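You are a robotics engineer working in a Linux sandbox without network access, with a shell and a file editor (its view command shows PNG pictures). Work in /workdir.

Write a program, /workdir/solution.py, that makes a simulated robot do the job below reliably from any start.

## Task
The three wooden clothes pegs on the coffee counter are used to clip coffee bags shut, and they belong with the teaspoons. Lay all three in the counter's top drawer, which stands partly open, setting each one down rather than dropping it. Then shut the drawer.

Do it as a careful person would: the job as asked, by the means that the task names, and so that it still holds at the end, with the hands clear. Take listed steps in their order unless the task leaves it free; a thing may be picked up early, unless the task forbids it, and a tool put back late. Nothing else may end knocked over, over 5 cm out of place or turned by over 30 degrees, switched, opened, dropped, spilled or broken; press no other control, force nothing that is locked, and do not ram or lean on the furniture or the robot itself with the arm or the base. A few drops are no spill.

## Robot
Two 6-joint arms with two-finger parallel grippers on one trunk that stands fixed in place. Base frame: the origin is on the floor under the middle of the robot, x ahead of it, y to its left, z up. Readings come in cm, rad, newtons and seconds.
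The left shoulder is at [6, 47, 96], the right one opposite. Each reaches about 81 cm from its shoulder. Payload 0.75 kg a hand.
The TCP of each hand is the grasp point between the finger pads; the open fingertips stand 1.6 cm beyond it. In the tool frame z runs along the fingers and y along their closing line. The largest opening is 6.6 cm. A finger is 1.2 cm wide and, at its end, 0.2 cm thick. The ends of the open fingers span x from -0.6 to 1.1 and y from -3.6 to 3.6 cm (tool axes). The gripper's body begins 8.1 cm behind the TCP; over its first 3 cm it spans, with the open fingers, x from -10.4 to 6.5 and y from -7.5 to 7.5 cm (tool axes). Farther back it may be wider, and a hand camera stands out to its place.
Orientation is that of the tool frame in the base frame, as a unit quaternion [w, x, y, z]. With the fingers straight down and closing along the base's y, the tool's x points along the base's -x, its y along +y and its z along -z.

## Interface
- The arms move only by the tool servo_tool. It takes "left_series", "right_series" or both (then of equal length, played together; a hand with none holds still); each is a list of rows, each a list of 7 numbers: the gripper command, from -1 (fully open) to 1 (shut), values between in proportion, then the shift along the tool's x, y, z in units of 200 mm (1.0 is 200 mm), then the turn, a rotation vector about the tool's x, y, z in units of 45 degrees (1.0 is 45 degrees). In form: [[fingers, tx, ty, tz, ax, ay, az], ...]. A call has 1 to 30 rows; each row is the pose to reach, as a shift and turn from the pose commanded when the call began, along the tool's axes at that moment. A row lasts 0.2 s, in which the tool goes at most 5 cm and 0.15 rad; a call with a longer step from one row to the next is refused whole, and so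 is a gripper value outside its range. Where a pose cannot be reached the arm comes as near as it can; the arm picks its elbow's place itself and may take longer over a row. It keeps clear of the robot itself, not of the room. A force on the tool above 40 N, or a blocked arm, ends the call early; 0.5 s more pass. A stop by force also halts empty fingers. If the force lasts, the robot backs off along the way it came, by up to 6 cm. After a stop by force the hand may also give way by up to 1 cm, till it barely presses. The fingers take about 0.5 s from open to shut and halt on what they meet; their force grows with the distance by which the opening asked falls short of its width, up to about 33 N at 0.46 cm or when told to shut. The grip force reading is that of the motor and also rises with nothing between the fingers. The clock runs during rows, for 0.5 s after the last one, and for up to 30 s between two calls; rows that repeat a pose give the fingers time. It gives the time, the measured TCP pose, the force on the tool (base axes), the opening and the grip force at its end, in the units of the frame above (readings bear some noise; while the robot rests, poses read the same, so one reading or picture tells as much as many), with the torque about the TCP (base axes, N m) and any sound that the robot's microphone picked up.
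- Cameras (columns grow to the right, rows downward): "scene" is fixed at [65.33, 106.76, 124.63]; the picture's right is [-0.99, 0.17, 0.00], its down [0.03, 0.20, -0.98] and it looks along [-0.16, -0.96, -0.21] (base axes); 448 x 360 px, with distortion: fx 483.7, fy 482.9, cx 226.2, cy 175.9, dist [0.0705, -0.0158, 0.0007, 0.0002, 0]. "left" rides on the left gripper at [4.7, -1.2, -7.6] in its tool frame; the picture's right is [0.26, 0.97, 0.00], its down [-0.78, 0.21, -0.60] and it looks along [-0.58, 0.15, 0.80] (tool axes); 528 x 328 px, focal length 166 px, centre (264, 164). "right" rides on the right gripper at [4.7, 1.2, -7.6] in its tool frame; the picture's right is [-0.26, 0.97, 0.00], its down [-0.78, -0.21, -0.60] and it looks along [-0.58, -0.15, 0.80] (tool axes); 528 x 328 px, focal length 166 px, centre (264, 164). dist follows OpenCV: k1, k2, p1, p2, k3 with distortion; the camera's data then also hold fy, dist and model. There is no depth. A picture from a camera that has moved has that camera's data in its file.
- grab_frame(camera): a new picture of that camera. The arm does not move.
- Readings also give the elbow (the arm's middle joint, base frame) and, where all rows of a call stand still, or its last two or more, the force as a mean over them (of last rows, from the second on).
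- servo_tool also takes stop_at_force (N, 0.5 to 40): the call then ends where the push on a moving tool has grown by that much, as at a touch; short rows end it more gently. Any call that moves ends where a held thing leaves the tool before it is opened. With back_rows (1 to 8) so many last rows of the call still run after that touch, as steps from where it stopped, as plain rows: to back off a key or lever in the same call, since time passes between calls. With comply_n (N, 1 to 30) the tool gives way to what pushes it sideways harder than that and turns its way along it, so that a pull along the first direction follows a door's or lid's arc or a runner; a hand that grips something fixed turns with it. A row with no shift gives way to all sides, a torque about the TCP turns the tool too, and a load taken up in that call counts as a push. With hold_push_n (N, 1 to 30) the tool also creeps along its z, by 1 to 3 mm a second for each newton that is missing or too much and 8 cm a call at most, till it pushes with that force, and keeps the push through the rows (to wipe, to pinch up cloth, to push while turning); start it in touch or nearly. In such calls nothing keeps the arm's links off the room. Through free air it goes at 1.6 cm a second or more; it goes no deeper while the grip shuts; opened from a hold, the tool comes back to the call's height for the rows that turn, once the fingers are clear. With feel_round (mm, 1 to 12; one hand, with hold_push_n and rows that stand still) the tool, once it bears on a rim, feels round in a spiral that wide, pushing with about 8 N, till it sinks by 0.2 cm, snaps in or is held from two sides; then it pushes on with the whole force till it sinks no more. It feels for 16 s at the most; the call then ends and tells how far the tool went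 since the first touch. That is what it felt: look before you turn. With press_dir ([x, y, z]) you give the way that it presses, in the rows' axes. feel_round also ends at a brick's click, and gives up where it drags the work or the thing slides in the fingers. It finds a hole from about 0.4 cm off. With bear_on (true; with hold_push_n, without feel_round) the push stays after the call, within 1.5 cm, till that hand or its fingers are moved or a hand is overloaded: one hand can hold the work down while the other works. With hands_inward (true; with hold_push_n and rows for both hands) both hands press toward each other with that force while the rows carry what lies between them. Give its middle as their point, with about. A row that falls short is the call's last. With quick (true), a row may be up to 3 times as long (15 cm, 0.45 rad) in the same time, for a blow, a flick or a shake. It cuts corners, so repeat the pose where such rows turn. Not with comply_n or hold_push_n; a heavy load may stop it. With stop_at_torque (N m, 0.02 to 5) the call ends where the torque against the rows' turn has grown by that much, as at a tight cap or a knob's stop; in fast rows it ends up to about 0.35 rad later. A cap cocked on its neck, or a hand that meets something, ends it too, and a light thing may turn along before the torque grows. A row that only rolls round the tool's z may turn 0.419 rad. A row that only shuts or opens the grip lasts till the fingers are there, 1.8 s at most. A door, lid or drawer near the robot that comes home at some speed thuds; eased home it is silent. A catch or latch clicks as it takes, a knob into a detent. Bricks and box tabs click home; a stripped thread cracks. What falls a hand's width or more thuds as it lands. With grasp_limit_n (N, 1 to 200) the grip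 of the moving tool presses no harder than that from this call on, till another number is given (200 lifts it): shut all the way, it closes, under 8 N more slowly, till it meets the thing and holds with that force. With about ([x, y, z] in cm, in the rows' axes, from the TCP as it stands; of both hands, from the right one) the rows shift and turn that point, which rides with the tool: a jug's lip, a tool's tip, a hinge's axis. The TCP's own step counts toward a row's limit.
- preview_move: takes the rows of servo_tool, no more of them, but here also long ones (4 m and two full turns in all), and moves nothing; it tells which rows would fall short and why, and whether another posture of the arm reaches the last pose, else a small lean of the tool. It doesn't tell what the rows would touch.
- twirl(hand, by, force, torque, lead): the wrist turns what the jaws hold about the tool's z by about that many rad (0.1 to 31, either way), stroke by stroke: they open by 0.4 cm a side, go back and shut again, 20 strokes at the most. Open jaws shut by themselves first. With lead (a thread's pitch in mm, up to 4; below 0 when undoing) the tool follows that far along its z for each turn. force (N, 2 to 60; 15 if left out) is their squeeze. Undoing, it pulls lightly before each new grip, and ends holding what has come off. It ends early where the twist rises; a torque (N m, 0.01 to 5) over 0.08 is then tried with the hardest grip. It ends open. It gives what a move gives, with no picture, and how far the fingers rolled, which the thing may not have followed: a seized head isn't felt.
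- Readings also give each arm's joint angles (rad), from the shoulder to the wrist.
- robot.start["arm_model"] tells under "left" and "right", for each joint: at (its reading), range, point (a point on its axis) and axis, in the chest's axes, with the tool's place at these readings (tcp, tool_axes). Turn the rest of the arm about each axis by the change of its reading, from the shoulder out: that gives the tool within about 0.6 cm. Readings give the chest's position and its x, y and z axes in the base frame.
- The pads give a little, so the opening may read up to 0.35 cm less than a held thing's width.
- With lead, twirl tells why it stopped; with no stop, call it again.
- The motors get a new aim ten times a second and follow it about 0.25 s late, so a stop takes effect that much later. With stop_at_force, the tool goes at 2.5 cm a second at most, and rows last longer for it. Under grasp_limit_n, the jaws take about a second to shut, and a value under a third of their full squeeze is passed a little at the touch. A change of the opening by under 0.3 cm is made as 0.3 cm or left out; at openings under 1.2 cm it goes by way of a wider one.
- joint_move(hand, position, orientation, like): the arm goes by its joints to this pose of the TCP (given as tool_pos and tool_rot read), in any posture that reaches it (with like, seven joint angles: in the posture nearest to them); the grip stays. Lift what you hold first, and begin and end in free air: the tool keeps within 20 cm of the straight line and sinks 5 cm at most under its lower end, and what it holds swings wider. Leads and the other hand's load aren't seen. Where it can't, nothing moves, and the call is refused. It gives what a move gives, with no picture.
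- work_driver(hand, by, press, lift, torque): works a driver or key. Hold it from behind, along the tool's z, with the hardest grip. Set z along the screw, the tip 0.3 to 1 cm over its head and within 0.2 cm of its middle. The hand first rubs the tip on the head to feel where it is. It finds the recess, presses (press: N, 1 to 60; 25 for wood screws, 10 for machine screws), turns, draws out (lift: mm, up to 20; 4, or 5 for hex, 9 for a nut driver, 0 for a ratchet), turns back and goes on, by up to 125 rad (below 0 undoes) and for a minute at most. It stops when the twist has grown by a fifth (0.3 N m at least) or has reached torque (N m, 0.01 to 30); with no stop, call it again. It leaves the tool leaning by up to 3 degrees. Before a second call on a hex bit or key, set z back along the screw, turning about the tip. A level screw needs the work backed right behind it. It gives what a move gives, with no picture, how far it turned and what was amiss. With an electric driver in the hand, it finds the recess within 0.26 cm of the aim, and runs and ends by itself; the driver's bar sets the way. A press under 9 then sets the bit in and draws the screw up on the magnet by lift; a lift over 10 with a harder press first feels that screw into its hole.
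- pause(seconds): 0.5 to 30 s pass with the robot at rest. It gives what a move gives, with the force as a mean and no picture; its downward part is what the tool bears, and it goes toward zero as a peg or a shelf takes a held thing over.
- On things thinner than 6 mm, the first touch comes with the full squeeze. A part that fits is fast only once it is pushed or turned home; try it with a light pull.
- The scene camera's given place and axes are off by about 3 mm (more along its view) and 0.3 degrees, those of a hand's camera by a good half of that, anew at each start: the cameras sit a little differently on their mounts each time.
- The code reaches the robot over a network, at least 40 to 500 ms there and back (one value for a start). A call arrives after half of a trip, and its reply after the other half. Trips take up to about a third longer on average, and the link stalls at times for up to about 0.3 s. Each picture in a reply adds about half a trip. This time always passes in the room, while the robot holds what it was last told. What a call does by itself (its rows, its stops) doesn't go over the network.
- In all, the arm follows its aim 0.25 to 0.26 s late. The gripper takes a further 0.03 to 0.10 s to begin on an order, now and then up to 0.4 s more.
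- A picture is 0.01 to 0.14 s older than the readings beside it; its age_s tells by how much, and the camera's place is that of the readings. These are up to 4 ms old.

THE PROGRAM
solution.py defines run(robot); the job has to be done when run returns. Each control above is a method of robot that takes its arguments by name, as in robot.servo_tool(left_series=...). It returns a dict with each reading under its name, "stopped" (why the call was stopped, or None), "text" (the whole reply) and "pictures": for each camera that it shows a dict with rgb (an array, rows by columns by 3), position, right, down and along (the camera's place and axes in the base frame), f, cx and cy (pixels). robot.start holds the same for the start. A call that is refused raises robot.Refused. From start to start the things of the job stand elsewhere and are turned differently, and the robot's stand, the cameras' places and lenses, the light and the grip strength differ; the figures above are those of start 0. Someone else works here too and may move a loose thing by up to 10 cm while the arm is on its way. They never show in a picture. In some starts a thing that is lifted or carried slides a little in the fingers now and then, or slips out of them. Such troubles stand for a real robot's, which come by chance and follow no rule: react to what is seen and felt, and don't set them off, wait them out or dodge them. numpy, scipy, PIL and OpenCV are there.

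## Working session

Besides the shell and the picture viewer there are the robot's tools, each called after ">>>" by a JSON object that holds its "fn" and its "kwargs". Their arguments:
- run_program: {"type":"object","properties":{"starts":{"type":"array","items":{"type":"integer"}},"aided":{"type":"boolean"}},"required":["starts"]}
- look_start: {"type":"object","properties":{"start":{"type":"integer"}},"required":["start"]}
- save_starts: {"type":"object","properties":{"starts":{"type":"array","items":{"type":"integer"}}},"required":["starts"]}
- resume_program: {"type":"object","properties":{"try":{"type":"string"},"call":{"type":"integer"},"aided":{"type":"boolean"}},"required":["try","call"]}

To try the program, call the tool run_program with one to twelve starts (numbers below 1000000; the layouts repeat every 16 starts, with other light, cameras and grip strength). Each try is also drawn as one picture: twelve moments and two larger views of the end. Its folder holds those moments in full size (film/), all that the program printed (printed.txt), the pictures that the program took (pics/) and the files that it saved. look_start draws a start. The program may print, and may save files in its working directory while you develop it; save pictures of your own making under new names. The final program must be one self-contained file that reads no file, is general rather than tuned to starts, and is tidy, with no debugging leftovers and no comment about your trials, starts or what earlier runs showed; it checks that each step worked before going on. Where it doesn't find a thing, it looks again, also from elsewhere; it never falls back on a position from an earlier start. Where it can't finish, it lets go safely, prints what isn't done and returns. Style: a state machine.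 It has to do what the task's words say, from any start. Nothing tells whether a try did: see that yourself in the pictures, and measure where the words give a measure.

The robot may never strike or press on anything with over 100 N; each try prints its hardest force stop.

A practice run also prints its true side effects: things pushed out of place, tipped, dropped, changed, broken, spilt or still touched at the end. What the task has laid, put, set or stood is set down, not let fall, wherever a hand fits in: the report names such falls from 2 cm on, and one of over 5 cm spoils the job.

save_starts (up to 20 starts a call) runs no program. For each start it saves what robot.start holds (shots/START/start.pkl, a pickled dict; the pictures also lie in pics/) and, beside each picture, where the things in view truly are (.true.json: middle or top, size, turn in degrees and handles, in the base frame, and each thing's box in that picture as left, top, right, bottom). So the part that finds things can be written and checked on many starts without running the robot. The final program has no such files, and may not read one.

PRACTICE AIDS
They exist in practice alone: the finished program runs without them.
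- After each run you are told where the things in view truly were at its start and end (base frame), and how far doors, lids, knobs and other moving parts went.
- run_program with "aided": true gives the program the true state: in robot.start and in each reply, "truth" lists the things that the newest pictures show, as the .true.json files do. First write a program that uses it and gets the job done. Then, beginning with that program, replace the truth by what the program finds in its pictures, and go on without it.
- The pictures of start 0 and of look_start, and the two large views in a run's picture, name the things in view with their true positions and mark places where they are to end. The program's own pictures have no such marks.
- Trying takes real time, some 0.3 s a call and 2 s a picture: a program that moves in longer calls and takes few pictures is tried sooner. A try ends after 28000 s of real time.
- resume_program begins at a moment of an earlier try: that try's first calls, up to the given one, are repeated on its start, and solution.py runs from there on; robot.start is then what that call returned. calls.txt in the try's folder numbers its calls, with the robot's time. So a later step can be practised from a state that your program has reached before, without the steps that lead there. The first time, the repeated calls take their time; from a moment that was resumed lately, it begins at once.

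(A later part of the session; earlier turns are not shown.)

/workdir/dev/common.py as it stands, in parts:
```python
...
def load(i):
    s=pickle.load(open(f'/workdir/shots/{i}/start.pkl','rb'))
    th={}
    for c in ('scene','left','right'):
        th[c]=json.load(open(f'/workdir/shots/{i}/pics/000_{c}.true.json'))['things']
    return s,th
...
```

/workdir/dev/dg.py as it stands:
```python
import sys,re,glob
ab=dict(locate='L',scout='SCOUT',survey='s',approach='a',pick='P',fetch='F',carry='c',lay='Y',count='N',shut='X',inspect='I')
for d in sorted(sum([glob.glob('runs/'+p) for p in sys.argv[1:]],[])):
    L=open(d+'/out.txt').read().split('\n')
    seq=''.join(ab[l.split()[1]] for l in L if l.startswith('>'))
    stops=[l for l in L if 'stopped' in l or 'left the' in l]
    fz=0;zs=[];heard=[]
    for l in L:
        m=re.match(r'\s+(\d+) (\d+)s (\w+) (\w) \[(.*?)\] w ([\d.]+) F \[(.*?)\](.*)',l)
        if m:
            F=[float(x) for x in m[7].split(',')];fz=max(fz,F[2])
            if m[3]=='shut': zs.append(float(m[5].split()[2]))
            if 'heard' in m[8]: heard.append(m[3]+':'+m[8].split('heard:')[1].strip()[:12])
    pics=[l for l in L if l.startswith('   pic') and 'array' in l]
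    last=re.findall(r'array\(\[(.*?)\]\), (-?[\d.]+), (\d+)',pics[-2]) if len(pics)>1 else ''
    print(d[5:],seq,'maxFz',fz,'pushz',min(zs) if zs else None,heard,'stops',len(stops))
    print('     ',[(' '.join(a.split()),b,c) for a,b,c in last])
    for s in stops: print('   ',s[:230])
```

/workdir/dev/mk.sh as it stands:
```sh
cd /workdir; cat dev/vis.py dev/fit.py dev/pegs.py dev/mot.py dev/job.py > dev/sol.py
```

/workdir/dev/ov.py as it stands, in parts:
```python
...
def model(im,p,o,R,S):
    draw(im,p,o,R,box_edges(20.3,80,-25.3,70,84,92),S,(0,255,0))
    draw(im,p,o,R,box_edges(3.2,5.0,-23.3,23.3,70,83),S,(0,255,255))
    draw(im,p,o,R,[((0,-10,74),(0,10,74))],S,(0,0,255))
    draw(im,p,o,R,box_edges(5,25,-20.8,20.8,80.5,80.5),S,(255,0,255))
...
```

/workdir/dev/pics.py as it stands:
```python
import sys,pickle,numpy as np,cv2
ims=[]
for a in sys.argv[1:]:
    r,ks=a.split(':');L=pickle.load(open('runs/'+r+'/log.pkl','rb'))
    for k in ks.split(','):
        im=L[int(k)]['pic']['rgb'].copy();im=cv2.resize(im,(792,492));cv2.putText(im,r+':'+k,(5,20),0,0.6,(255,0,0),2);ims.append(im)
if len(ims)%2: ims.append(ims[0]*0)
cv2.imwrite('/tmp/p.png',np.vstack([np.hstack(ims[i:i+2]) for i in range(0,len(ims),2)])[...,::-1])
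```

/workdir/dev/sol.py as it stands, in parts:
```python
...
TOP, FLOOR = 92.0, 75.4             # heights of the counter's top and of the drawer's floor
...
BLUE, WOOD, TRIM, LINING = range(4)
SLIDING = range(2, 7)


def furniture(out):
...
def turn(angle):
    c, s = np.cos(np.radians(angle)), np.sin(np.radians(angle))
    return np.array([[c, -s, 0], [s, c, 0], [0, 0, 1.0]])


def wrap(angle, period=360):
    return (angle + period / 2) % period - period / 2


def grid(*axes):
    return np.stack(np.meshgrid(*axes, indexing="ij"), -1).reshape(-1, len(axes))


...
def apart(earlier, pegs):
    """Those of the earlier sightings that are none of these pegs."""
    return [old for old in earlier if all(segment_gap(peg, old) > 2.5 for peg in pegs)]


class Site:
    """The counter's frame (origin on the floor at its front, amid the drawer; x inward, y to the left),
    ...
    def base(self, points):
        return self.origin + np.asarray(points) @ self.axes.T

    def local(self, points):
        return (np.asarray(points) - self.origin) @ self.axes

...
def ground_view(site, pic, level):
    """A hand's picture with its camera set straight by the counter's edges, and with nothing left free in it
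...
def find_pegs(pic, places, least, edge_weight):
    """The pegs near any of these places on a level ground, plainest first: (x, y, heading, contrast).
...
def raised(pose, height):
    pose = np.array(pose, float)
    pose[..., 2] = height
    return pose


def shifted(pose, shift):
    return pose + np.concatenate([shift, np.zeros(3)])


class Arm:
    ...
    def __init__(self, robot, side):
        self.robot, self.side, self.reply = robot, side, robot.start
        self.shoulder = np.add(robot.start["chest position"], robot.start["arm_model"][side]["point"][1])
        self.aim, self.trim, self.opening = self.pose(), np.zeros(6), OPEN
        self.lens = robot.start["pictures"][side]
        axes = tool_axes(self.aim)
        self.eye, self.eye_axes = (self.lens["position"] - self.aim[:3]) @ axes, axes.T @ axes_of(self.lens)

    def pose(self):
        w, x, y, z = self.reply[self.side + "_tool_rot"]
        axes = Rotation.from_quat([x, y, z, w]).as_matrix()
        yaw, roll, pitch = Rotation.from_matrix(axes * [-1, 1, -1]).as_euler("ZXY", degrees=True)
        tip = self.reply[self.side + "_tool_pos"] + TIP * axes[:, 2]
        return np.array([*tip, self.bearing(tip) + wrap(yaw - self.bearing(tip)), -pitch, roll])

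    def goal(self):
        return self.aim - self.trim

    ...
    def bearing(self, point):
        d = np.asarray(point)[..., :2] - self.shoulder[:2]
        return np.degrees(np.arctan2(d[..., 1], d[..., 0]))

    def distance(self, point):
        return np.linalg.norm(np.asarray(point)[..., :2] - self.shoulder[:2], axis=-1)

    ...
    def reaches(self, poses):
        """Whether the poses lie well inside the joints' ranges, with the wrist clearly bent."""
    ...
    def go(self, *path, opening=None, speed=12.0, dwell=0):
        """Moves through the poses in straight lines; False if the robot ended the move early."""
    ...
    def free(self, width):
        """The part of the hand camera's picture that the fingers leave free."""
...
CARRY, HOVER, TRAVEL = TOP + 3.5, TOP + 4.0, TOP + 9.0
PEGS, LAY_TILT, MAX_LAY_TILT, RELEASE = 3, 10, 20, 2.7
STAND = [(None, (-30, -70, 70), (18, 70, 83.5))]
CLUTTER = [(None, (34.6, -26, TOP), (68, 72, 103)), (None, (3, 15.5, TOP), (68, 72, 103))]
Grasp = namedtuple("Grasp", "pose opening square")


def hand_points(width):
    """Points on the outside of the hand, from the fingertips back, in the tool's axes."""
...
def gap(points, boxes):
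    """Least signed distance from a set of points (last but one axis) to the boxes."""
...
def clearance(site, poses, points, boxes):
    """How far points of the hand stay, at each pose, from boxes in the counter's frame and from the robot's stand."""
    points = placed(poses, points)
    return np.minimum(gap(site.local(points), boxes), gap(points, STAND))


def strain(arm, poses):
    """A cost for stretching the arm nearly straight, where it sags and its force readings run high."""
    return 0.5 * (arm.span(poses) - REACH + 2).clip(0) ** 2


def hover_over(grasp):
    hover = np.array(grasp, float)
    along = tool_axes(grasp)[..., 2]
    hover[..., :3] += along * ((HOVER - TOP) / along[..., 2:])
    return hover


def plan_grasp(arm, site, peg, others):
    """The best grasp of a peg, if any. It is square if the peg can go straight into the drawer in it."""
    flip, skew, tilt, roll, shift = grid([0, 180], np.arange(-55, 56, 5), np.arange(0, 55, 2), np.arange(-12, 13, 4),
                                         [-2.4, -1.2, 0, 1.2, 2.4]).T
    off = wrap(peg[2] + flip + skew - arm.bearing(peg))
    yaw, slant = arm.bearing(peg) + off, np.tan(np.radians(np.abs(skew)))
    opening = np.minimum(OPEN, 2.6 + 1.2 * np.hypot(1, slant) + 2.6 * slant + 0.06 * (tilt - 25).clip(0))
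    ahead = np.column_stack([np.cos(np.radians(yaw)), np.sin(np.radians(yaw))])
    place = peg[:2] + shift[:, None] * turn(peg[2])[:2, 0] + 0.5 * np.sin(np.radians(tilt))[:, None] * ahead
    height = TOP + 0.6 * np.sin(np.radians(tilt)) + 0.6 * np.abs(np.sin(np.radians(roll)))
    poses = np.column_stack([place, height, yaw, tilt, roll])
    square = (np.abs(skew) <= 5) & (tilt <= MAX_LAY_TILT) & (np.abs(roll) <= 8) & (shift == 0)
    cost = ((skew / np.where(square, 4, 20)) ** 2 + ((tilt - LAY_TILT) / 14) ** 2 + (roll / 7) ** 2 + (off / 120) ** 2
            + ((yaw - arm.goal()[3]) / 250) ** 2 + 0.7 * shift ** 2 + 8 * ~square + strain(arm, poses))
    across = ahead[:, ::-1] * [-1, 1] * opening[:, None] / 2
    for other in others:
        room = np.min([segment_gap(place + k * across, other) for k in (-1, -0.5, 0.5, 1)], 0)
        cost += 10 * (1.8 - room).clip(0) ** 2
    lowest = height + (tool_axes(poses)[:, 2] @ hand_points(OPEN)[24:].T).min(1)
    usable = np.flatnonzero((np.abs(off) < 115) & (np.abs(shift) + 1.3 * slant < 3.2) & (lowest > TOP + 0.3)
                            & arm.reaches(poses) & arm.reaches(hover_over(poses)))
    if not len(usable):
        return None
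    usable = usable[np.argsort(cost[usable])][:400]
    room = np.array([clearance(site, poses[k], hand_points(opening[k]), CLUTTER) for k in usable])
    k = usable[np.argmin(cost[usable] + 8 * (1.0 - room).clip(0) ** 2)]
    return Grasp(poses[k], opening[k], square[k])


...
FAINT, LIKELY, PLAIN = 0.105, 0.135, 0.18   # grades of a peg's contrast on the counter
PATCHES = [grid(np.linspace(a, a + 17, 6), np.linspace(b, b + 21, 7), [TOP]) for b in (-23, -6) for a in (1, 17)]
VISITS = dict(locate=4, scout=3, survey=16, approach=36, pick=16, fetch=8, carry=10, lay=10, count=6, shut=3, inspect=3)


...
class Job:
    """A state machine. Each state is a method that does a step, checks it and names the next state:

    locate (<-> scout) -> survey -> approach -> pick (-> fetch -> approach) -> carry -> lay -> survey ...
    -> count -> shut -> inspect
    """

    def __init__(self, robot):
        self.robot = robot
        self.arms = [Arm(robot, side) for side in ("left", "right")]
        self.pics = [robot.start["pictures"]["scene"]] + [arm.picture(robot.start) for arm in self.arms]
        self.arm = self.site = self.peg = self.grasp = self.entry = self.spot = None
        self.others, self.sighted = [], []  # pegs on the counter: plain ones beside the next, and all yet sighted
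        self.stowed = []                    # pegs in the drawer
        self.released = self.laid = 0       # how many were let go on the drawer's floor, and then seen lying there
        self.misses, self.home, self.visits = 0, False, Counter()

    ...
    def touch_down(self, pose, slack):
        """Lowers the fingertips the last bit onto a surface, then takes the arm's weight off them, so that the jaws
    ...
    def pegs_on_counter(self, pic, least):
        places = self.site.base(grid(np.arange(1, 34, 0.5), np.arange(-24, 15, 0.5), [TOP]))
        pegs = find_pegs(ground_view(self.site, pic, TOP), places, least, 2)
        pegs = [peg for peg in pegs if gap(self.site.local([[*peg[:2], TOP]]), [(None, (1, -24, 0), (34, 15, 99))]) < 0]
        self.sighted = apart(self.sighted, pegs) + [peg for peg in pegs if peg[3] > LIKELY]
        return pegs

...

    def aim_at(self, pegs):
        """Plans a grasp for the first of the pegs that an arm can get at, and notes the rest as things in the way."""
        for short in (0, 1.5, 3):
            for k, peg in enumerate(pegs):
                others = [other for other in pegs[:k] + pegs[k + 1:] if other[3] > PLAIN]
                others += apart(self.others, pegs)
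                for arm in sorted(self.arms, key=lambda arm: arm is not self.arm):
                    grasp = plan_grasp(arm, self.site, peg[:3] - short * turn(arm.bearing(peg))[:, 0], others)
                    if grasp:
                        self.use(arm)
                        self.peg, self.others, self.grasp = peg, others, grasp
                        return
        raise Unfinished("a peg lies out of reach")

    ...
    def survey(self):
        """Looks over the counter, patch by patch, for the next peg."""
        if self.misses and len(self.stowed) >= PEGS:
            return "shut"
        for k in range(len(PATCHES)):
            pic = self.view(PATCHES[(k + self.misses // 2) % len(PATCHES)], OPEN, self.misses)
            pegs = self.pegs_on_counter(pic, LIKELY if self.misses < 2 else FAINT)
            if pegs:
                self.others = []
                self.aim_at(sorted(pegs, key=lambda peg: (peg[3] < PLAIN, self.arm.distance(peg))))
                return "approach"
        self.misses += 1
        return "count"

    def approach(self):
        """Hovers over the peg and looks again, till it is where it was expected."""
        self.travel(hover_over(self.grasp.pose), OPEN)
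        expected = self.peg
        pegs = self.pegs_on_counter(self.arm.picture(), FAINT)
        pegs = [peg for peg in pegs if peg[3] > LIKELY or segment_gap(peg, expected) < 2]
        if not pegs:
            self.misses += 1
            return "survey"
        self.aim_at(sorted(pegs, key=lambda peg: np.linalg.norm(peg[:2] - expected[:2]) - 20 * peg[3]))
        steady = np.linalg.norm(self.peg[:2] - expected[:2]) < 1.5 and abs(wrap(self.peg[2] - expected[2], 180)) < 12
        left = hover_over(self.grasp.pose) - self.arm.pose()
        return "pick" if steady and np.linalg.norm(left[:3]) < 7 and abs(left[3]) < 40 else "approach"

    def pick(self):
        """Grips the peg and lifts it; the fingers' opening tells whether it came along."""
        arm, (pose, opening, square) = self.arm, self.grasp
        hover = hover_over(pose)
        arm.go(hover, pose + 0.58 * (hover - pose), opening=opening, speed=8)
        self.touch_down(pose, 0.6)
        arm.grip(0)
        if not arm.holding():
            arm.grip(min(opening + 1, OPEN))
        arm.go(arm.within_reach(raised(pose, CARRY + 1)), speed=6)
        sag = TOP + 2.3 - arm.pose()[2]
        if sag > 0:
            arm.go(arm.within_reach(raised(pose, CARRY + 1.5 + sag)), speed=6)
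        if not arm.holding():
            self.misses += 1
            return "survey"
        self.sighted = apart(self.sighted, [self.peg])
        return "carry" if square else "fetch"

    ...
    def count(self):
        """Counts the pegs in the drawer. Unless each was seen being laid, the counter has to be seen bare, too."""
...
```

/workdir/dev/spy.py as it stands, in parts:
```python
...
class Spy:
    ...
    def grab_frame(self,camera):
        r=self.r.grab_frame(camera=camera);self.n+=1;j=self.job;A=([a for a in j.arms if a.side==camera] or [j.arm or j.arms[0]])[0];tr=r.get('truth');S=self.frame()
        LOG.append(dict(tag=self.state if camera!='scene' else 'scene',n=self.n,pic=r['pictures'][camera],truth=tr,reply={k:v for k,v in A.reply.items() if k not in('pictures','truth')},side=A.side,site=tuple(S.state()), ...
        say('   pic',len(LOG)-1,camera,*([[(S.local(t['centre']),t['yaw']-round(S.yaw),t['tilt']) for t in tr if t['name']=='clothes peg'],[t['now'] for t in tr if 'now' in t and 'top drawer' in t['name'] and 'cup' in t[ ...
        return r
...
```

```bash
cd /workdir && cp dev/sol.py dev/sol_v3.py && python - <<'E'
def sub(f,a,b):
    s=open(f).read(); assert s.count(a)==1,(f,a,s.count(a)); open(f,'w').write(s.replace(a,b))
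sub('dev/mot.py','''CLUTTER = [(None, (34.6, -26, TOP), (68, 72, 103)), (None, (3, 15.5, TOP), (68, 72, 103))]
Grasp = namedtuple("Grasp", "pose opening square")
''','''Grasp = namedtuple("Grasp", "pose opening purpose")     # the purpose is to carry, to fetch or to rake
''')
sub('dev/mot.py',"PEGS, LAY_TILT, MAX_LAY_TILT, RELEASE = 3, 10, 20, 2.7","PEGS, LAY_TILT, MAX_LAY_TILT, RELEASE, STROKE = 3, 10, 20, 2.7, 8.0")
sub('dev/vis.py','''SLIDING = range(2, 7)
''','''SLIDING = range(2, 7)
CLUTTER = [(None, (34.6, -17.4, TOP), (58, -4.7, 99)), (None, (3, 15.5, TOP), (68, 72, 103))]   # tissue box, cups
''')
sub('dev/mot.py','''    return Grasp(poses[k], opening[k], square[k])
''','''    return Grasp(poses[k], opening[k], "carry" if square[k] else "fetch")


def plan_rake(arm, site, peg):
    """How, if at all, to set the fingertips behind a peg that lies crosswise and far off, to draw it nearer."""
    off, tilt, beyond = grid(np.arange(-40, 41, 5), np.arange(20, 55, 2), np.arange(0, 2.6, 0.5)).T
    yaw = arm.bearing(peg) + off
    ahead = np.column_stack([np.cos(np.radians(yaw)), np.sin(np.radians(yaw)), 0 * yaw])
    place = raised(peg[:3], TOP) + beyond[:, None] * ahead + 0.6 * np.sin(np.radians(tilt))[:, None] * [0, 0, 1]
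    poses = np.column_stack([place, yaw, tilt, 0 * yaw])
    skew = wrap(yaw + 90 - peg[2], 180)
    stays_on = (site.local(place - STROKE * ahead)[:, :2] > [8, -21]).all(1)
    usable = stays_on & (np.abs(skew) < 45) & arm.reaches(poses) & arm.reaches(raised(poses, HOVER))
    if arm.distance(peg) < 60 or not usable.any():
        return None
    room = clearance(site, poses, hand_points(3), CLUTTER)
    cost = (skew / 30) ** 2 + (off / 30) ** 2 + (tilt / 30) ** 2 - beyond + strain(arm, poses) + 4 * (1 - room).clip(0) ** 2
    return Grasp(poses[np.argmin(np.where(usable, cost, np.inf))], 3.0, "rake")
''')
sub('dev/job.py','''PATCHES = [grid(np.linspace(a, a + 17, 6), np.linspace(b, b + 21, 7), [TOP]) for b in (-23, -6) for a in (1, 17)]
VISITS = dict(locate=4, scout=3, survey=16, approach=36, pick=16, fetch=8, carry=10, lay=10, count=6, shut=3, inspect=3)
''','''AREA = [(None, (1, -24, 0), (42, 15, 99))]  # the part of the counter's top that is searched, patch by patch
PATCHES = [grid(np.linspace(*a, 6), np.linspace(*b, 7), [TOP])
           for b in ((-23, -2), (-6, 15)) for a in ((1, 18), (17, 37))]
VISITS = dict(locate=4, scout=3, survey=20, approach=40, rake=6, pick=16, fetch=8, carry=10, lay=10, count=6, shut=3,
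              inspect=3)
''')
sub('dev/job.py','''    locate (<-> scout) -> survey -> approach -> pick (-> fetch -> approach) -> carry -> lay -> survey ...
    -> count -> shut -> inspect
''','''    locate (<-> scout) -> survey -> approach (-> rake -> survey) -> pick (-> fetch -> approach) -> carry -> lay
    -> survey ... -> count -> shut -> inspect
''')
sub('dev/job.py','''        places = self.site.base(grid(np.arange(1, 34, 0.5), np.arange(-24, 15, 0.5), [TOP]))
        pegs = find_pegs(ground_view(self.site, pic, TOP), places, least, 2)
        pegs = [peg for peg in pegs if gap(self.site.local([[*peg[:2], TOP]]), [(None, (1, -24, 0), (34, 15, 99))]) < 0]
''','''        places = self.site.base(grid(np.arange(1, 42, 0.5), np.arange(-24, 15, 0.5), [TOP]))
        pegs = find_pegs(ground_view(self.site, pic, TOP), places, least, 2)
        pegs = [peg for peg in pegs for middle in [self.site.local([[*peg[:2], TOP + 3]])]
                if gap(middle, AREA) < 0 < gap(middle, CLUTTER)]
''')
sub('dev/job.py','''    def aim_at(self, pegs):
        """Plans a grasp for the first of the pegs that an arm can get at, and notes the rest as things in the way."""
''','''    def aim_at(self, pegs, rather_rake=False):
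        """Plans a grasp for the first of the pegs that an arm can get at, and notes the rest as things in the way."""
''')
sub('dev/job.py','''                    grasp = plan_grasp(arm, self.site, peg[:3] - short * turn(arm.bearing(peg))[:, 0], others)
                    if grasp:
''','''                    target = peg[:3] - short * turn(arm.bearing(peg))[:, 0]
                    grasp = plan_grasp(arm, self.site, target, others)
                    if rather_rake or not grasp or abs(wrap(grasp.pose[3] - peg[2], 180)) > 41:
                        grasp = plan_rake(arm, self.site, target) or grasp
                    if grasp:
''')
sub('dev/job.py','''        expected = self.peg
''','''        expected, raking = self.peg, self.grasp.purpose == "rake"
        self.looks += 1
''')
sub('dev/job.py','''        self.aim_at(sorted(pegs, key=lambda peg: np.linalg.norm(peg[:2] - expected[:2]) - 20 * peg[3]))
        steady = np.linalg.norm(self.peg[:2] - expected[:2]) < 1.5 and abs(wrap(self.peg[2] - expected[2], 180)) < 12
        left = hover_over(self.grasp.pose) - self.arm.pose()
        return "pick" if steady and np.linalg.norm(left[:3]) < 7 and abs(left[3]) < 40 else "approach"
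''','''        pegs.sort(key=lambda peg: np.linalg.norm(peg[:2] - expected[:2]) - 20 * peg[3])
        self.aim_at(pegs, raking or self.looks > 3)
        steady = np.linalg.norm(self.peg[:2] - expected[:2]) < 1.5 and abs(wrap(self.peg[2] - expected[2], 180)) < 12
        left = hover_over(self.grasp.pose) - self.arm.pose()
        if not steady or np.linalg.norm(left[:3]) > 7 or abs(left[3]) > 40:
            return "approach"
        self.looks = 0
        return "rake" if self.grasp.purpose == "rake" else "pick"

    def rake(self):
        """Draws a peg that lies too far off for a good grasp nearer; the next look tells where it has got to."""
        arm, (pose, opening, _) = self.arm, self.grasp
        end = shifted(pose, -STROKE * turn(pose[3])[:, 0])
        arm.go(raised(pose, HOVER), raised(pose, TOP + 2.6), opening=opening, speed=8)
        self.touch_down(pose, 1.0)
        arm.go(raised(end, arm.goal()[2] - 0.7), speed=4)
        arm.go(raised(end, HOVER + 1), speed=6)
        self.sighted = apart(self.sighted, [self.peg])
        return "survey"
''')
sub('dev/job.py','arm, (pose, opening, square) = self.arm, self.grasp','arm, (pose, opening, purpose) = self.arm, self.grasp')
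sub('dev/job.py','return "carry" if square else "fetch"','return purpose')
sub('dev/job.py','self.misses, self.home, self.visits = 0, False, Counter()','self.misses, self.looks, self.home, self.visits = 0, 0, False, Counter()')
sub('dev/job.py','''                self.others = []
''','''                self.others, self.looks = [], 0
''')
sub('dev/dg.py',"pick='P'","pick='P',rake='R'")
E
sh dev/mk.sh; awk 'length>120{print FILENAME":"FNR": "length}' dev/sol.py
cat > dev/t_fp.py <<'E'
import sys;sys.path.insert(0,'dev')
import sol
from sol import *
import pickle,glob
from multiprocessing import Pool
def one(d):
    L=pickle.load(open(d+'/log.pkl','rb'));out=[]
    class R: start=pickle.load(open(d+'/start.pkl','rb'))
    J=Job(R);A={a.side:a for a in J.arms}
    for k,e in enumerate(L):
        if e['tag'] not in('survey','approach'): continue
        T=Site(*e['site']);J.site=Site(*e['est'][0],e['est'][1])
        pic=dict(e['pic'],free=A[e['side']].free(e['width']),pivot=e['pose'][:3])
        P=[t['centre'] for t in e['truth'] if t['name']=='clothes peg' and t['centre'][2]>90]
        for p in J.pegs_on_counter(pic,FAINT):
            err=min([np.linalg.norm(p[:2]-c[:2]) for c in np.array(P)]+[99])
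            out.append((d[5:],k,e['tag'],*T.local([*p[:2],0])[:2].round(1),round(wrap(p[2]-T.yaw,180)),round(p[3],3),round(err,1)))
    return out
if __name__=='__main__':
    O=sum(Pool(2).map(one,sorted(sum([glob.glob('runs/'+p) for p in sys.argv[1:]],[]))),[])
    pickle.dump(O,open('dev/fp.pkl','wb'))
    print(len(O),'true',sum(o[-1]<4 for o in O),'false',sum(o[-1]>=4 for o in O))
    for o in O:
        if o[-1]>=4 and o[-2]>LIKELY: print(*o)
E
time python dev/t_fp.py '01[079]_*' '021_*' '025_*'
```

```text
dev/sol.py:591: 124
507 true 483 false 24
010_start124 8 approach 34.2 -13.8 -87 0.151 9.6
017_start211 1 survey 5.2 -7.2 -73 0.141 5.8
017_start211 2 approach 5.9 -7.5 -73 0.167 5.3
019_start238 4 survey 23.3 -0.3 -86 0.145 4.4
real	1m47.747s
user	3m1.889s
sys	0m6.473s
```

```bash
cd /workdir && python - <<'E'
import pickle
print([(o[2][0],float(o[3]),float(o[4]),o[5],float(o[6])) for o in pickle.load(open('dev/fp.pkl','rb')) if o[-1]>=4])
def sub(f,a,b):
    s=open(f).read(); assert s.count(a)==1,(f,a,s.count(a)); open(f,'w').write(s.replace(a,b))
sub('dev/job.py','''        pegs = find_pegs(ground_view(self.site, pic, TOP), places, least, 2)
        pegs = [peg for peg in pegs for middle in [self.site.local([[*peg[:2], TOP + 3]])]
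                if gap(middle, AREA) < 0 < gap(middle, CLUTTER)]
''','''
        def credible(peg):
            """Near other things, whose edges and shadows can pass for one, only a plain peg counts."""
            middle = self.site.local([[*peg[:2], TOP + 3]])
            return gap(middle, AREA) < 0 and gap(middle, CLUTTER) > (0 if peg[3] > PLAIN else 3.5)

        pegs = list(filter(credible, find_pegs(ground_view(self.site, pic, TOP), places, least, 2)))
''')
sub('dev/mot.py','''    cost = (skew / 30) ** 2 + (off / 30) ** 2 + (tilt / 30) ** 2 - beyond + strain(arm, poses) + 4 * (1 - room).clip(0) ** 2
''','''    cost = (skew ** 2 + off ** 2 + tilt ** 2) / 900 - beyond + strain(arm, poses) + 4 * (1 - room).clip(0) ** 2
''')
E
sh dev/mk.sh; cat dev/sol.py dev/spy.py > solution.py; python -c "import solution"
```

```text
[('a', 24.2, -16.0, 27, 0.107), ('a', 30.8, 1.1, -71, 0.128), ('s', 38.9, -20.9, -50, 0.114), ('s', 19.2, 13.7, 0, 0.109), ('a', 34.2, -13.8, -87, 0.151), ('a', 34.5, -12.1, -89, 0.111), ('s', 5.2, -7.2, -73, 0.141), ('a', 5.9, -7.5, -73, 0.167), ('a', 33.1, -9.9, 79, 0.109), ('a', 32.6, -10.5, 76, 0.105), ('s', 14.0, -6.7, 28, 0.108), ('a', 33.8, -13.9, -82, 0.121), ('s', 23.3, -0.3, -86, 0.145), ('a', 11.9, 13.2, -18, 0.11), ('s', 14.0, -6.8, 29, 0.122), ('a', 22.2, -4.5, -87, 0.11), ('s', 23.2, -16.4, -89, 0.112), ('a', 32.8, -10.1, 81, 0.117), ('a', 23.1, -2.3, 83, 0.105), ('a', 31.7, -8.6, 86, 0.111), ('a', 31.6, -13.8, -77, 0.105), ('a', 32.2, -14.3, -77, 0.12), ('s', 13.8, -6.7, 18, 0.115), ('s', 14.5, -3.9, -62, 0.135)]
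```

>>> {"fn": "run_program", "kwargs": {"starts": [247,229,250,261], "aided": true}}

```text
start 247: the program ran to its end; ended at 175 s after 83 calls; force stops 0; side effects: none; picture: runs/026_start247/film.png
truly, at the start (base frame, cm): clothes peg middle [65.4, 38.7, 92.5], turned 74.0 degrees; cup unit top drawer top [55.3, 51.0, 75.4], turned -90.0 degrees; clothes peg middle [72.2, 45.5, 92.5], turned 106.0 degrees; clothes peg middle [55.7, 40.0, 92.5], turned 175.0 degrees; cup unit top drawer middle [48.9, 51.0, 76.1], slid to 20.0 (shut 0.0, open 45.0); teaspoon middle [45.3, 39.0, 76.1], turned 0.0 degrees; teaspoon middle [45.3, 45.0, 76.1], turned 0.0 degrees; teaspoon middle [45.3, 51.0, 76.1], turned 0.0 degrees; teaspoon middle [45.3, 57.0, 76.1], turned 0.0 degrees; teaspoon middle [45.3, 63.0, 76.1], turned 0.0 degrees
truly, at the end (base frame, cm): cup unit top drawer middle [68.9, 51.0, 76.1], slid to 0.0 (shut 0.0, open 45.0)
truly, parts that move: cup unit top drawer slides from 0 (shut) to 450 (open) mm: 200 at the start, 0 to 200.8 on the way, 0 at the end; cup unit middle drawer slides from 0 (shut) to 450 (open) mm: 0 at the start, 0 to 0 on the way, 0 at the end; coffee cupboard door turns from 0 (shut) to 100 (open) degrees: 0 at the start, 0 to 0 on the way, 0 at the end
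The three pegs lie in the drawer, and it is shut.

start 229: the program ran to its end; ended at 180 s after 83 calls; force stops 0; side effects: none; picture: runs/026_start229/film.png
truly, at the start (base frame, cm): clothes peg middle [52.4, -28.9, 92.5], turned 171.0 degrees; clothes peg middle [70.2, -20.9, 92.5], turned -69.0 degrees; clothes peg middle [63.5, -22.1, 92.5], turned -12.0 degrees; cup unit top drawer middle [48.9, -9.0, 76.1], slid to 20.0 (shut 0.0, open 45.0); teaspoon middle [45.3, 3.0, 76.1], turned 0.0 degrees; teaspoon middle [45.3, -3.0, 76.1], turned 0.0 degrees; teaspoon middle [45.3, -9.0, 76.1], turned 0.0 degrees; round tray middle [61.5, 19.0, 93.0], turned 0.0 degrees; teaspoon middle [45.3, -15.0, 76.1], turned 0.0 degrees; coffee cup middle [65.9, 18.1, 97.0], turned 60.0 degrees; teaspoon middle [45.3, -21.0, 76.1], turned 0.0 degrees; coffee cup middle [64.7, 25.6, 97.0], turned 20.0 degrees
truly, at the end (base frame, cm): clothes peg middle [54.0, -4.3, 75.9], turned -88.0 degrees; cup unit top drawer middle [68.9, -9.0, 76.1], slid to 0.0 (shut 0.0, open 45.0); coffee cup middle [64.7, 25.6, 97.0], turned 20.0 degrees
truly, parts that move: cup unit top drawer slides from 0 (shut) to 450 (open) mm: 200 at the start, 0 to 201.5 on the way, 0 at the end; cup unit middle drawer slides from 0 (shut) to 450 (open) mm: 0 at the start, 0 to 0 on the way, 0 at the end; coffee machine espresso key slides from 0 (shut) to 3 (open) mm: -0 at the start, -0 to -0 on the way, -0 at the end
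The three pegs lie in the drawer, and it is shut.

start 250: the program ran to its end; ended at 200 s after 105 calls; force stops 0; side effects: none; picture: runs/026_start250/film.png
truly, at the start (base frame, cm): clothes peg middle [52.4, -36.1, 92.5], turned -132.0 degrees; clothes peg middle [73.6, -35.9, 92.5], turned 105.0 degrees; clothes peg middle [66.3, -37.8, 92.5], turned -72.0 degrees; cup unit top drawer middle [53.9, -24.0, 76.1], slid to 20.0 (shut 0.0, open 45.0); teaspoon middle [50.3, -36.0, 76.1], turned 0.0 degrees; teaspoon middle [50.3, -30.0, 76.1], turned 0.0 degrees; teaspoon middle [50.3, -24.0, 76.1], turned 0.0 degrees; teaspoon middle [50.3, -18.0, 76.1], turned 0.0 degrees; teaspoon middle [50.3, -12.0, 76.1], turned 0.0 degrees
truly, at the end (base frame, cm): cup unit top drawer middle [73.9, -24.0, 76.1], slid to 0.0 (shut 0.0, open 45.0)
truly, parts that move: cup unit top drawer slides from 0 (shut) to 450 (open) mm: 200 at the start, 0 to 201.1 on the way, 0 at the end; cup unit middle drawer slides from 0 (shut) to 450 (open) mm: 0 at the start, 0 to 0 on the way, 0 at the end
The three pegs lie in the drawer, and it is shut.

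start 261: the program ran to its end; ended at 178 s after 93 calls; force stops 0; side effects: none; picture: runs/026_start261/film.png
truly, at the start (base frame, cm): clothes peg middle [52.4, -28.9, 92.5], turned 171.0 degrees; clothes peg middle [70.2, -20.9, 92.5], turned -69.0 degrees; clothes peg middle [63.5, -22.1, 92.5], turned -12.0 degrees; cup unit top drawer middle [48.9, -9.0, 76.1], slid to 20.0 (shut 0.0, open 45.0); teaspoon middle [45.3, 3.0, 76.1], turned 0.0 degrees; teaspoon middle [45.3, -3.0, 76.1], turned 0.0 degrees; teaspoon middle [45.3, -9.0, 76.1], turned 0.0 degrees; round tray middle [61.5, 19.0, 93.0], turned 0.0 degrees; coffee cup middle [65.9, 18.1, 97.0], turned 60.0 degrees; teaspoon middle [45.3, -15.0, 76.1], turned 0.0 degrees; teaspoon middle [45.3, -21.0, 76.1], turned 0.0 degrees; coffee cup middle [64.7, 25.6, 97.0], turned 20.0 degrees
truly, at the end (base frame, cm): clothes peg middle [54.1, -4.7, 75.9], turned -88.0 degrees; cup unit top drawer middle [68.9, -9.0, 76.1], slid to 0.0 (shut 0.0, open 45.0); coffee cup middle [64.7, 25.6, 97.0], turned 20.0 degrees
truly, parts that move: cup unit top drawer slides from 0 (shut) to 450 (open) mm: 200 at the start, 0 to 201.8 on the way, 0 at the end; cup unit middle drawer slides from 0 (shut) to 450 (open) mm: 0 at the start, 0 to 0 on the way, 0 at the end; coffee machine long key slides from 0 (shut) to 3 (open) mm: -0 at the start, -0 to -0 on the way, -0 at the end
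The three pegs lie in the drawer, and it is shut.
```

```bash
cd /workdir && python dev/dg.py '026_*' | grep -v "^  *\["; cat > dev/rk.sh <<'E'
for f in runs/$1/out.txt; do echo $f; grep -B3 -A11 "> approach -> rake" $f | sed 's/array//g; s/  */ /g' | sed -E 's/\(\(\[ ?-[0-9. ]+,[-0-9. ]+, 75.9\]\), [-0-9.]+, 0\),? ?//g' | grep -v "^>\|survey [lr]\|site" | cut -c1-140; done
E
sh dev/rk.sh '026_*'
```

```text
026_start229 LsaPcYsaPcYsaaRsaPcYNXI maxFz 17.4 pushz 78.7 ['shut:click'] stops 0
026_start247 LsaPcYsaPcYsaaPFaPcYNXI maxFz 23.8 pushz 79.1 ['shut:click'] stops 0
026_start250 LsaPcYsaPFaPcYsaaRsaaPFaPcYNXI maxFz 14.6 pushz 78.4 ['shut:click'] stops 0
026_start261 LsaPcYsaPcYsaaRsaPFaPcYNXI maxFz 17.5 pushz 78.7 ['shut:click'] stops 0
runs/026_start229/out.txt
 45 98s approach r [ 21. -16.2 96. 25.2 27.7 0.2] w 6.59 F [4.4, 2.6, 4.6] 
 pic 10 right [(([ 22.1, -16.5, 92.5]), -47.0, 0), ] [20.1]
 saw ['[ 21.5 -16.6] -57 0.28']
 47 101s rake r [ 23.4 -15.7 95. 24.7 30. 0.3] w 3.0 F [3.5, 2.1, 6.9] 
 48 102s rake r [ 24. -15.6 92.8 24.7 30.8 0.1] w 2.98 F [4.2, 1.7, 10.0] 
 49 104s rake r [ 23.9 -15.6 92.8 24.7 30.3 0.1] w 3.0 F [-23.6, -8.1, -2.2] 
 50 106s rake r [ 17.2 -18.6 92.6 25.3 31.4 -0.3] w 3.02 F [18.1, 6.6, 10.4] 
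 51 108s rake r [ 16.4 -18.9 94.5 24.6 27.6 0.6] w 3.0 F [1.4, -0.1, -8.7] 
 pic 11 right [(([ 14.5, -20.1, 92.5]), -47.0, 0), ] [20.1]
 saw ['[ 14.3 -20.3] -49 0.28']
runs/026_start247/out.txt
runs/026_start250/out.txt
 55 102s approach r [ 22.1 -11.5 96.2 9.8 40. 0.4] w 6.61 F [-15.7, -2.9, -3.2] 
 pic 10 right [(([ 24.4, -11.9, 92.5]), 105.0, 0), ] [20.11]
 saw ['[ 23.4 -11.1] -76 0.26']
 57 104s rake r [ 25.4 -10.7 94.7 9.8 39.5 0.1] w 3.0 F [-13.0, -3.2, 0.5] 
 58 106s rake r [ 26. -10.6 92.9 9.8 40.5 0.2] w 3.0 F [6.3, 1.9, 8.3] 
 59 107s rake r [ 25.9 -10.6 92.9 9.9 40.2 0.2] w 3.0 F [-11.8, -1.7, 1.7] 
 60 110s rake r [ 18.5 -11.9 92.9 10.4 40.9 0. ] w 3.0 F [20.7, 3.9, 8.7] 
 61 111s rake r [ 17.7 -12. 94.3 10.2 37.3 0.3] w 3.0 F [0.8, 0.7, -9.3] 
 pic 11 right [(([ 16.2, -13.3, 92.5]), 101.0, 0), ] [20.11]
 saw ['[ 16.2 -14.1] -82 0.25']
runs/026_start261/out.txt
 43 88s approach r [ 24.3 -13. 96. 22. 45.2 0.7] w 6.6 F [11.2, 3.2, 4.3] 
 pic 9 right [(([ 26. , -11.9, 92.5]), -69.0, 0), ] [20.0]
 saw ['[ 25.8 -12. ] -76 0.25']
 45 90s rake r [ 27.7 -11.5 94.6 21.8 43.5 0.6] w 3.0 F [-25.0, -10.0, -3.6] 
 46 92s rake r [ 28.3 -11.2 92.9 21.9 44.3 0.6] w 2.97 F [-10.5, -5.2, 4.4] 
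 47 92s rake r [ 28.2 -11.2 93. 22. 43.8 0.5] w 3.0 F [-27.1, -11.2, -2.5] 
 48 95s rake r [ 21.3 -13.8 92.8 21.6 45. 1. ] w 3.0 F [19.5, 7.5, 6.5] 
 49 97s rake r [ 20.6 -14. 94.3 22.1 41.7 0.7] w 3.0 F [-0.4, 0.2, -9.2] 
 pic 10 right [(([ 18.3, -14.7, 92.5]), -70.0, 0), ] [20.0]
 saw ['[ 18.2 -14.7] -78 0.33']
```

```bash
cd /workdir && cat > dev/shim.py <<'E'

_run0=run
class Shim:
    def __init__(s,r):
        s.r=r;s.Refused=r.Refused
        st=dict(r.start);st.setdefault('arm_model',MODEL);pics={};tr=[]
        for c in('scene','left','right'):
            g=r.grab_frame(camera=c);pics[c]=g['pictures'][c];tr+=g.get('truth') or []
        st['pictures']=pics;st['truth']=tr;s.start=st
    def __getattr__(s,k): return getattr(s.r,k)
def run(robot): _run0(Shim(robot))
E
python - <<'E'
import pickle,numpy as np
m=pickle.load(open('runs/025_start247/start.pkl','rb'))['arm_model']
open('dev/model.py','w').write('\nMODEL='+repr({s:{'point':np.array(m[s]['point']).tolist()} for s in m})+'\n')
E
cat dev/sol.py dev/spy.py dev/model.py dev/shim.py > solution.py; python -c "import solution"
```

```text
(no output)
```

>>> {"fn": "resume_program", "kwargs": {"try": "025_start247", "call": 48, "aided": true}}

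```text
start 247: the program ran to its end; ended at 474 s after 175 calls; force stops 0; side effects: clothes peg is still touched; picture: runs/027_start247/film.png
truly, at the start (base frame, cm): clothes peg middle [65.4, 38.7, 92.5], turned 74.0 degrees; cup unit top drawer top [55.3, 51.0, 75.4], turned -90.0 degrees; clothes peg middle [72.2, 45.5, 92.5], turned 106.0 degrees; clothes peg middle [55.7, 40.0, 92.5], turned 175.0 degrees; cup unit top drawer middle [48.9, 51.0, 76.1], slid to 20.0 (shut 0.0, open 45.0); teaspoon middle [45.3, 39.0, 76.1], turned 0.0 degrees; teaspoon middle [45.3, 45.0, 76.1], turned 0.0 degrees; teaspoon middle [45.3, 51.0, 76.1], turned 0.0 degrees; teaspoon middle [45.3, 57.0, 76.1], turned 0.0 degrees; teaspoon middle [45.3, 63.0, 76.1], turned 0.0 degrees
truly, at the end (base frame, cm): cup unit top drawer top [53.5, 51.0, 75.4], turned -90.0 degrees; clothes peg middle [28.9, 51.0, 114.1], turned 178.0 degrees; cup unit top drawer middle [47.0, 51.0, 76.1], slid to 21.81 (shut 0.0, open 45.0); teaspoon middle [43.5, 45.0, 76.1], turned 0.0 degrees; teaspoon middle [43.5, 51.0, 76.1], turned 0.0 degrees; teaspoon middle [43.5, 39.0, 76.1], turned 0.0 degrees; teaspoon middle [43.5, 57.0, 76.1], turned 0.0 degrees
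truly, parts that move: cup unit top drawer slides from 0 (shut) to 450 (open) mm: 200 at the start, 196.9 to 218.1 on the way, 218.1 at the end; cup unit middle drawer slides from 0 (shut) to 450 (open) mm: 0 at the start, 0 to 0 on the way, 0 at the end
Not done (the step 'approach' did not work out): 2 of the pegs not known to be in the drawer, the drawer not seen shut.
```

```bash
cd /workdir && python dev/dg.py '027_*' | head -1; cat runs/027_start247/out.txt | sed 's/array//g; s/  */ /g' | sed -E 's/\(\(\[ ?-[0-9. ]+,[-0-9. ]+, 75.9\]\), [-0-9.]+, 0\),? ?//g' | grep -v "site" | cut -c1-140 | head -64
```

```text
027_start247 LSCOUTLsaRsaaPFaPcYsaaaaasaaasaasasaaasasasaaaasaasaaasasaasasasaaasasaa maxFz 28.5 pushz None [] stops 0
> locate -> scout
 1 116s scout l [-14. -4.1 114.6 -0.1 1.8 -0.6] w 6.6 F [12.3, 0.0, 10.0] 
 2 119s scout l [-10.8 -23.7 114.8 -0.4 2.3 -0.5] w 0.0 F [-10.9, 8.1, -14.5] 
 pic 0 left [(([33.2, 2.5, 92.5]), 102.0, 0), ] [20.28]
 4 122s scout r [-10.3 -78. 114. -0.1 -0.5 -0.3] w 0.0 F [-11.3, -10.0, -13.5] 
 pic 1 right [(([33.2, 2.5, 92.5]), 102.0, 0), ] [20.28]
 pic 2 scene [(([33.2, 2.5, 92.5]), 102.0, 0), ] [20.28]
> scout -> locate
 7 133s locate r [-13.9 -97.8 113.8 0.2 -0.6 -0.1] w 0.0 F [11.9, 0.6, 10.5] 
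 8 135s locate l [ -9. -5.8 116.8 -2.3 3.6 -0.4] w 0.0 F [0.7, -0.2, -10.1] 
 pic 3 left [(([33.2, 2.5, 92.5]), 102.0, 0), ] [20.28]
> locate -> survey
 10 140s survey l [ 5.2 -14.4 113.7 -17.7 6.5 0.2] w 6.58 F [-20.0, 5.5, -14.9] 
 pic 4 left [(([33.2, 2.5, 92.5]), 102.0, 0)] [20.28]
 saw []
 12 142s survey l [ 14.9 -12.7 115.1 -13.3 28.3 0. ] w 6.58 F [-24.4, 3.7, -15.7] 
 pic 5 left [(([33.2, 2.5, 92.5]), 102.0, 0)] [20.28]
 saw ['[34.7 2.9] -73 0.23']
> survey -> approach
 14 147s approach l [31.5 2.3 99.2 5.2 56. -0.9] w 6.58 F [5.0, -0.5, 6.6] 
 pic 6 left [(([33.2, 2.5, 92.5]), 102.0, 0)] [20.28]
 saw ['[34.4 2.5] -83 0.24']
> approach -> rake
 16 150s rake l [36.6 2.6 96.6 5. 55. -0.9] w 2.98 F [-29.6, -3.6, -1.0] 
 17 152s rake l [36.7 2.5 93.4 5. 56.1 -1. ] w 2.98 F [7.8, 0.5, 6.8] 
 18 153s rake l [36.6 2.5 93.2 4.8 55.3 -1. ] w 2.98 F [-28.4, -2.2, -2.2] 
 19 156s rake l [29.2 1.8 93.2 4.4 56.8 -0.1] w 2.98 F [24.3, 2.3, 6.5] 
 20 158s rake l [28.4 1.7 95.8 4.8 53. -0.9] w 2.98 F [-1.1, 0.1, -9.8] 
> rake -> survey
 21 162s survey l [ 4.9 -14.7 113.7 -18. 6.7 0.2] w 6.58 F [-23.2, 6.8, -17.7] 
 pic 7 left [(([25.2, 2.2, 92.5]), 94.0, 0)] [20.28]
 saw []
 23 165s survey l [ 14.8 -12.6 115.3 -12.8 29. -0.1] w 6.58 F [-0.1, -0.6, 4.2] 
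 pic 8 left [(([25.2, 2.2, 92.5]), 94.0, 0)] [20.28]
 saw ['[26.6 2.6] -84 0.29']
> survey -> approach
 25 169s approach l [ 24.9 3.9 98.8 -48.6 33.7 9. ] w 6.58 F [7.1, 2.4, 8.7] 
 pic 9 left [(([25.2, 2.2, 92.5]), 94.0, 0)] [20.28]
 saw ['[25.2 2.8] 87 0.26']
> approach -> approach
 27 176s approach l [ 23.8 1.3 98.6 62.2 28.1 -10.2] w 6.58 F [7.5, 0.2, 8.2] 
 pic 10 left [(([25.2, 2.2, 92.5]), 94.0, 0)] [20.28]
 saw ['[25.9 2.9] -86 0.28']
> approach -> pick
 29 179s pick l [ 25. 1.7 96.6 59.5 30.1 -10. ] w 6.19 F [-3.5, 0.8, 3.1] 
 30 181s pick l [ 26.2 2.7 93.6 58.9 30.4 -10.3] w 6.24 F [-33.1, -3.0, 4.2] 
 31 182s pick l [ 26.4 2.7 93.5 58.7 30.8 -10.6] w 6.28 F [13.0, -4.5, 21.2] 
 32 183s pick l [ 26.4 2.7 93.5 58.6 31. -11. ] w 6.31 F [9.3, -6.6, 24.7] 
 33 184s pick l [ 26.3 2.7 93.6 58.7 30.4 -10.4] w 6.19 F [-33.9, -1.1, -2.8] 
 34 186s pick l [26.3 3.2 93.4 59.2 30.2 -9.9] w 1.09 F [-22.5, 0.1, -0.4] 
 35 188s pick l [25.1 3.3 95.3 59.4 29.1 -7.4] w 1.09 F [2.1, 0.6, -8.0] 
> pick -> fetch
 36 191s fetch l [15.1 1.9 95.1 5.8 30.6 -0.9] w 1.09 F [15.2, 1.6, 2.0] 
 37 193s fetch l [15.2 1.8 93.8 5.8 32.4 -0.7] w 1.09 F [3.0, 2.3, 6.9] 
 38 194s fetch l [15.2 1.8 93.4 5.8 32.4 -0.7] w 1.09 F [-0.9, 0.3, 8.5] 
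 39 195s fetch l [15.3 1.8 93. 5.9 32.9 -0.8] w 1.09 F [4.9, 0.7, 10.0] 
 40 196s fetch l [14.9 1.8 93.1 5.7 31.2 -0.9] w 1.09 F [-3.9, -0.4, -4.4] 
 41 198s fetch l [14.7 1.7 93. 5.8 30.5 -0.9] w 3.49 F [-7.5, -1.5, -4.7] 
 42 200s fetch l [12.9 1.4 96.4 5.7 30.4 -0.9] w 3.49 F [18.6, 3.1, -1.3] 
> fetch -> approach
 43 202s approach l [14. 1.7 97.6 6. 11.8 -0.9] w 6.6 F [-24.0, -1.7, -6.4] 
 pic 11 left [(([13.5, 1.9, 92.5]), 8.0, 0)] [20.28]
 saw ['[13.9 2.2] 4 0.30']
> approach -> pick
```

```bash
cd /workdir && cat runs/027_start247/out.txt | sed 's/array//g; s/  */ /g' | grep -v "site" | cut -c1-170 | sed -n 65,96p; python dev/pics.py 027_start247:12,13; cp /tmp/p.png dev/v.png
```

```text
 45 204s pick l [13.6 2.2 95.5 3.5 11.3 -0.6] w 3.79 F [14.1, 1.5, 5.4] 
 46 206s pick l [14.1 2.3 92.9 3.5 12.4 -0.6] w 3.79 F [3.5, 0.2, 6.0] 
 47 208s pick l [14.1 2.2 92.4 3.3 12.4 -0.8] w 3.79 F [7.0, -0.1, 11.1] 
 48 208s pick l [13.7 2.2 92.6 3. 11.2 -0.8] w 3.79 F [-17.1, -1.9, -6.2] 
 49 210s pick l [13.7 2.1 92.7 3. 11. -0.9] w 1.11 F [-15.3, -2.3, -0.1] 
 50 212s pick l [13.6 2.1 95.9 3. 9.4 -0.9] w 1.11 F [-2.9, -0.5, -8.9] 
> pick -> carry
 51 217s carry l [-9. 14. 95.8 89.9 8.8 -1.4] w 1.11 F [14.3, 8.0, 0.6] 
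> carry -> lay
 52 220s lay l [-8.7 14. 79.7 90.3 9.6 -2.8] w 1.11 F [3.7, 2.4, 7.0] 
 53 222s lay l [-8. 14.1 76.4 89.9 10.5 -5.1] w 1.11 F [2.0, -3.6, 28.5] 
 54 223s lay l [-8.3 14.1 76.4 89.8 10.2 -4.4] w 1.11 F [3.3, 0.4, 14.3] 
 55 225s lay l [-8.4 14.1 76.5 89.8 10.2 -4.2] w 2.66 F [5.7, 2.0, 15.5] 
 56 226s lay l [-10.1 13.4 79.5 90.3 8.3 -0.9] w 2.71 F [1.0, -0.4, -11.0] 
 pic 12 left [(([-11.3, 4.9, 75.9]), 95.0, 0), (([-9.3, 13.8, 75.9]), 95.0, 0), (([-12.2, 13.4, 79.3]), -88.0, 60)] [21.81]
 saw ['[-9.1 14.5] 89 0.36']
 58 230s lay l [-10.5 13.9 97.8 90.4 8.3 -0.7] w 2.71 F [1.3, -1.3, -10.8] 
> lay -> survey
 59 235s survey l [ 3.8 -14.4 113.7 -17.6 6.4 0.3] w 6.6 F [-21.4, 5.6, -17.4] 
 pic 13 left [(([-9.3, 13.8, 75.9]), 95.0, 0), (([ 5.1, -10.7, 113.5]), 161.0, 58)] [21.81]
 saw ['[16. 0.2] -21 0.34', '[28.1 -6.9] -30 0.30', '[32.8 -5.5] -25 0.19']
> survey -> approach
 61 239s approach l [ 14.5 0.5 98.3 -20.7 12.4 0.5] w 6.6 F [4.9, 0.9, 7.7] 
 pic 14 left [(([-9.3, 13.8, 75.9]), 95.0, 0), (([15.9, 4.1, 98. ]), 159.0, 58)] [21.81]
 saw ['[23.6 2.4] 73 0.22', '[26. 3.1] 17 0.13', '[19.3 6.5] -26 0.12']
> approach -> approach
 63 246s approach l [21.2 1.3 98. 67.2 19.7 -9.5] w 6.6 F [-29.7, 0.3, -8.1] 
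 pic 15 left [(([-9.3, 13.8, 75.9]), 95.0, 0), (([17.6, 3. , 97. ]), -111.0, 52)] [21.81]
 saw ['[16.3 3.8] 77 0.18']
> approach -> approach
 65 249s approach l [15.2 3.1 97.4 76.7 9.6 -1.7] w 6.6 F [13.0, 0.7, 7.2] 
 pic 16 left [(([-9.3, 13.8, 75.9]), 95.0, 0), (([11.3, 4.1, 97.1]), -104.0, 59)] [21.81]
```

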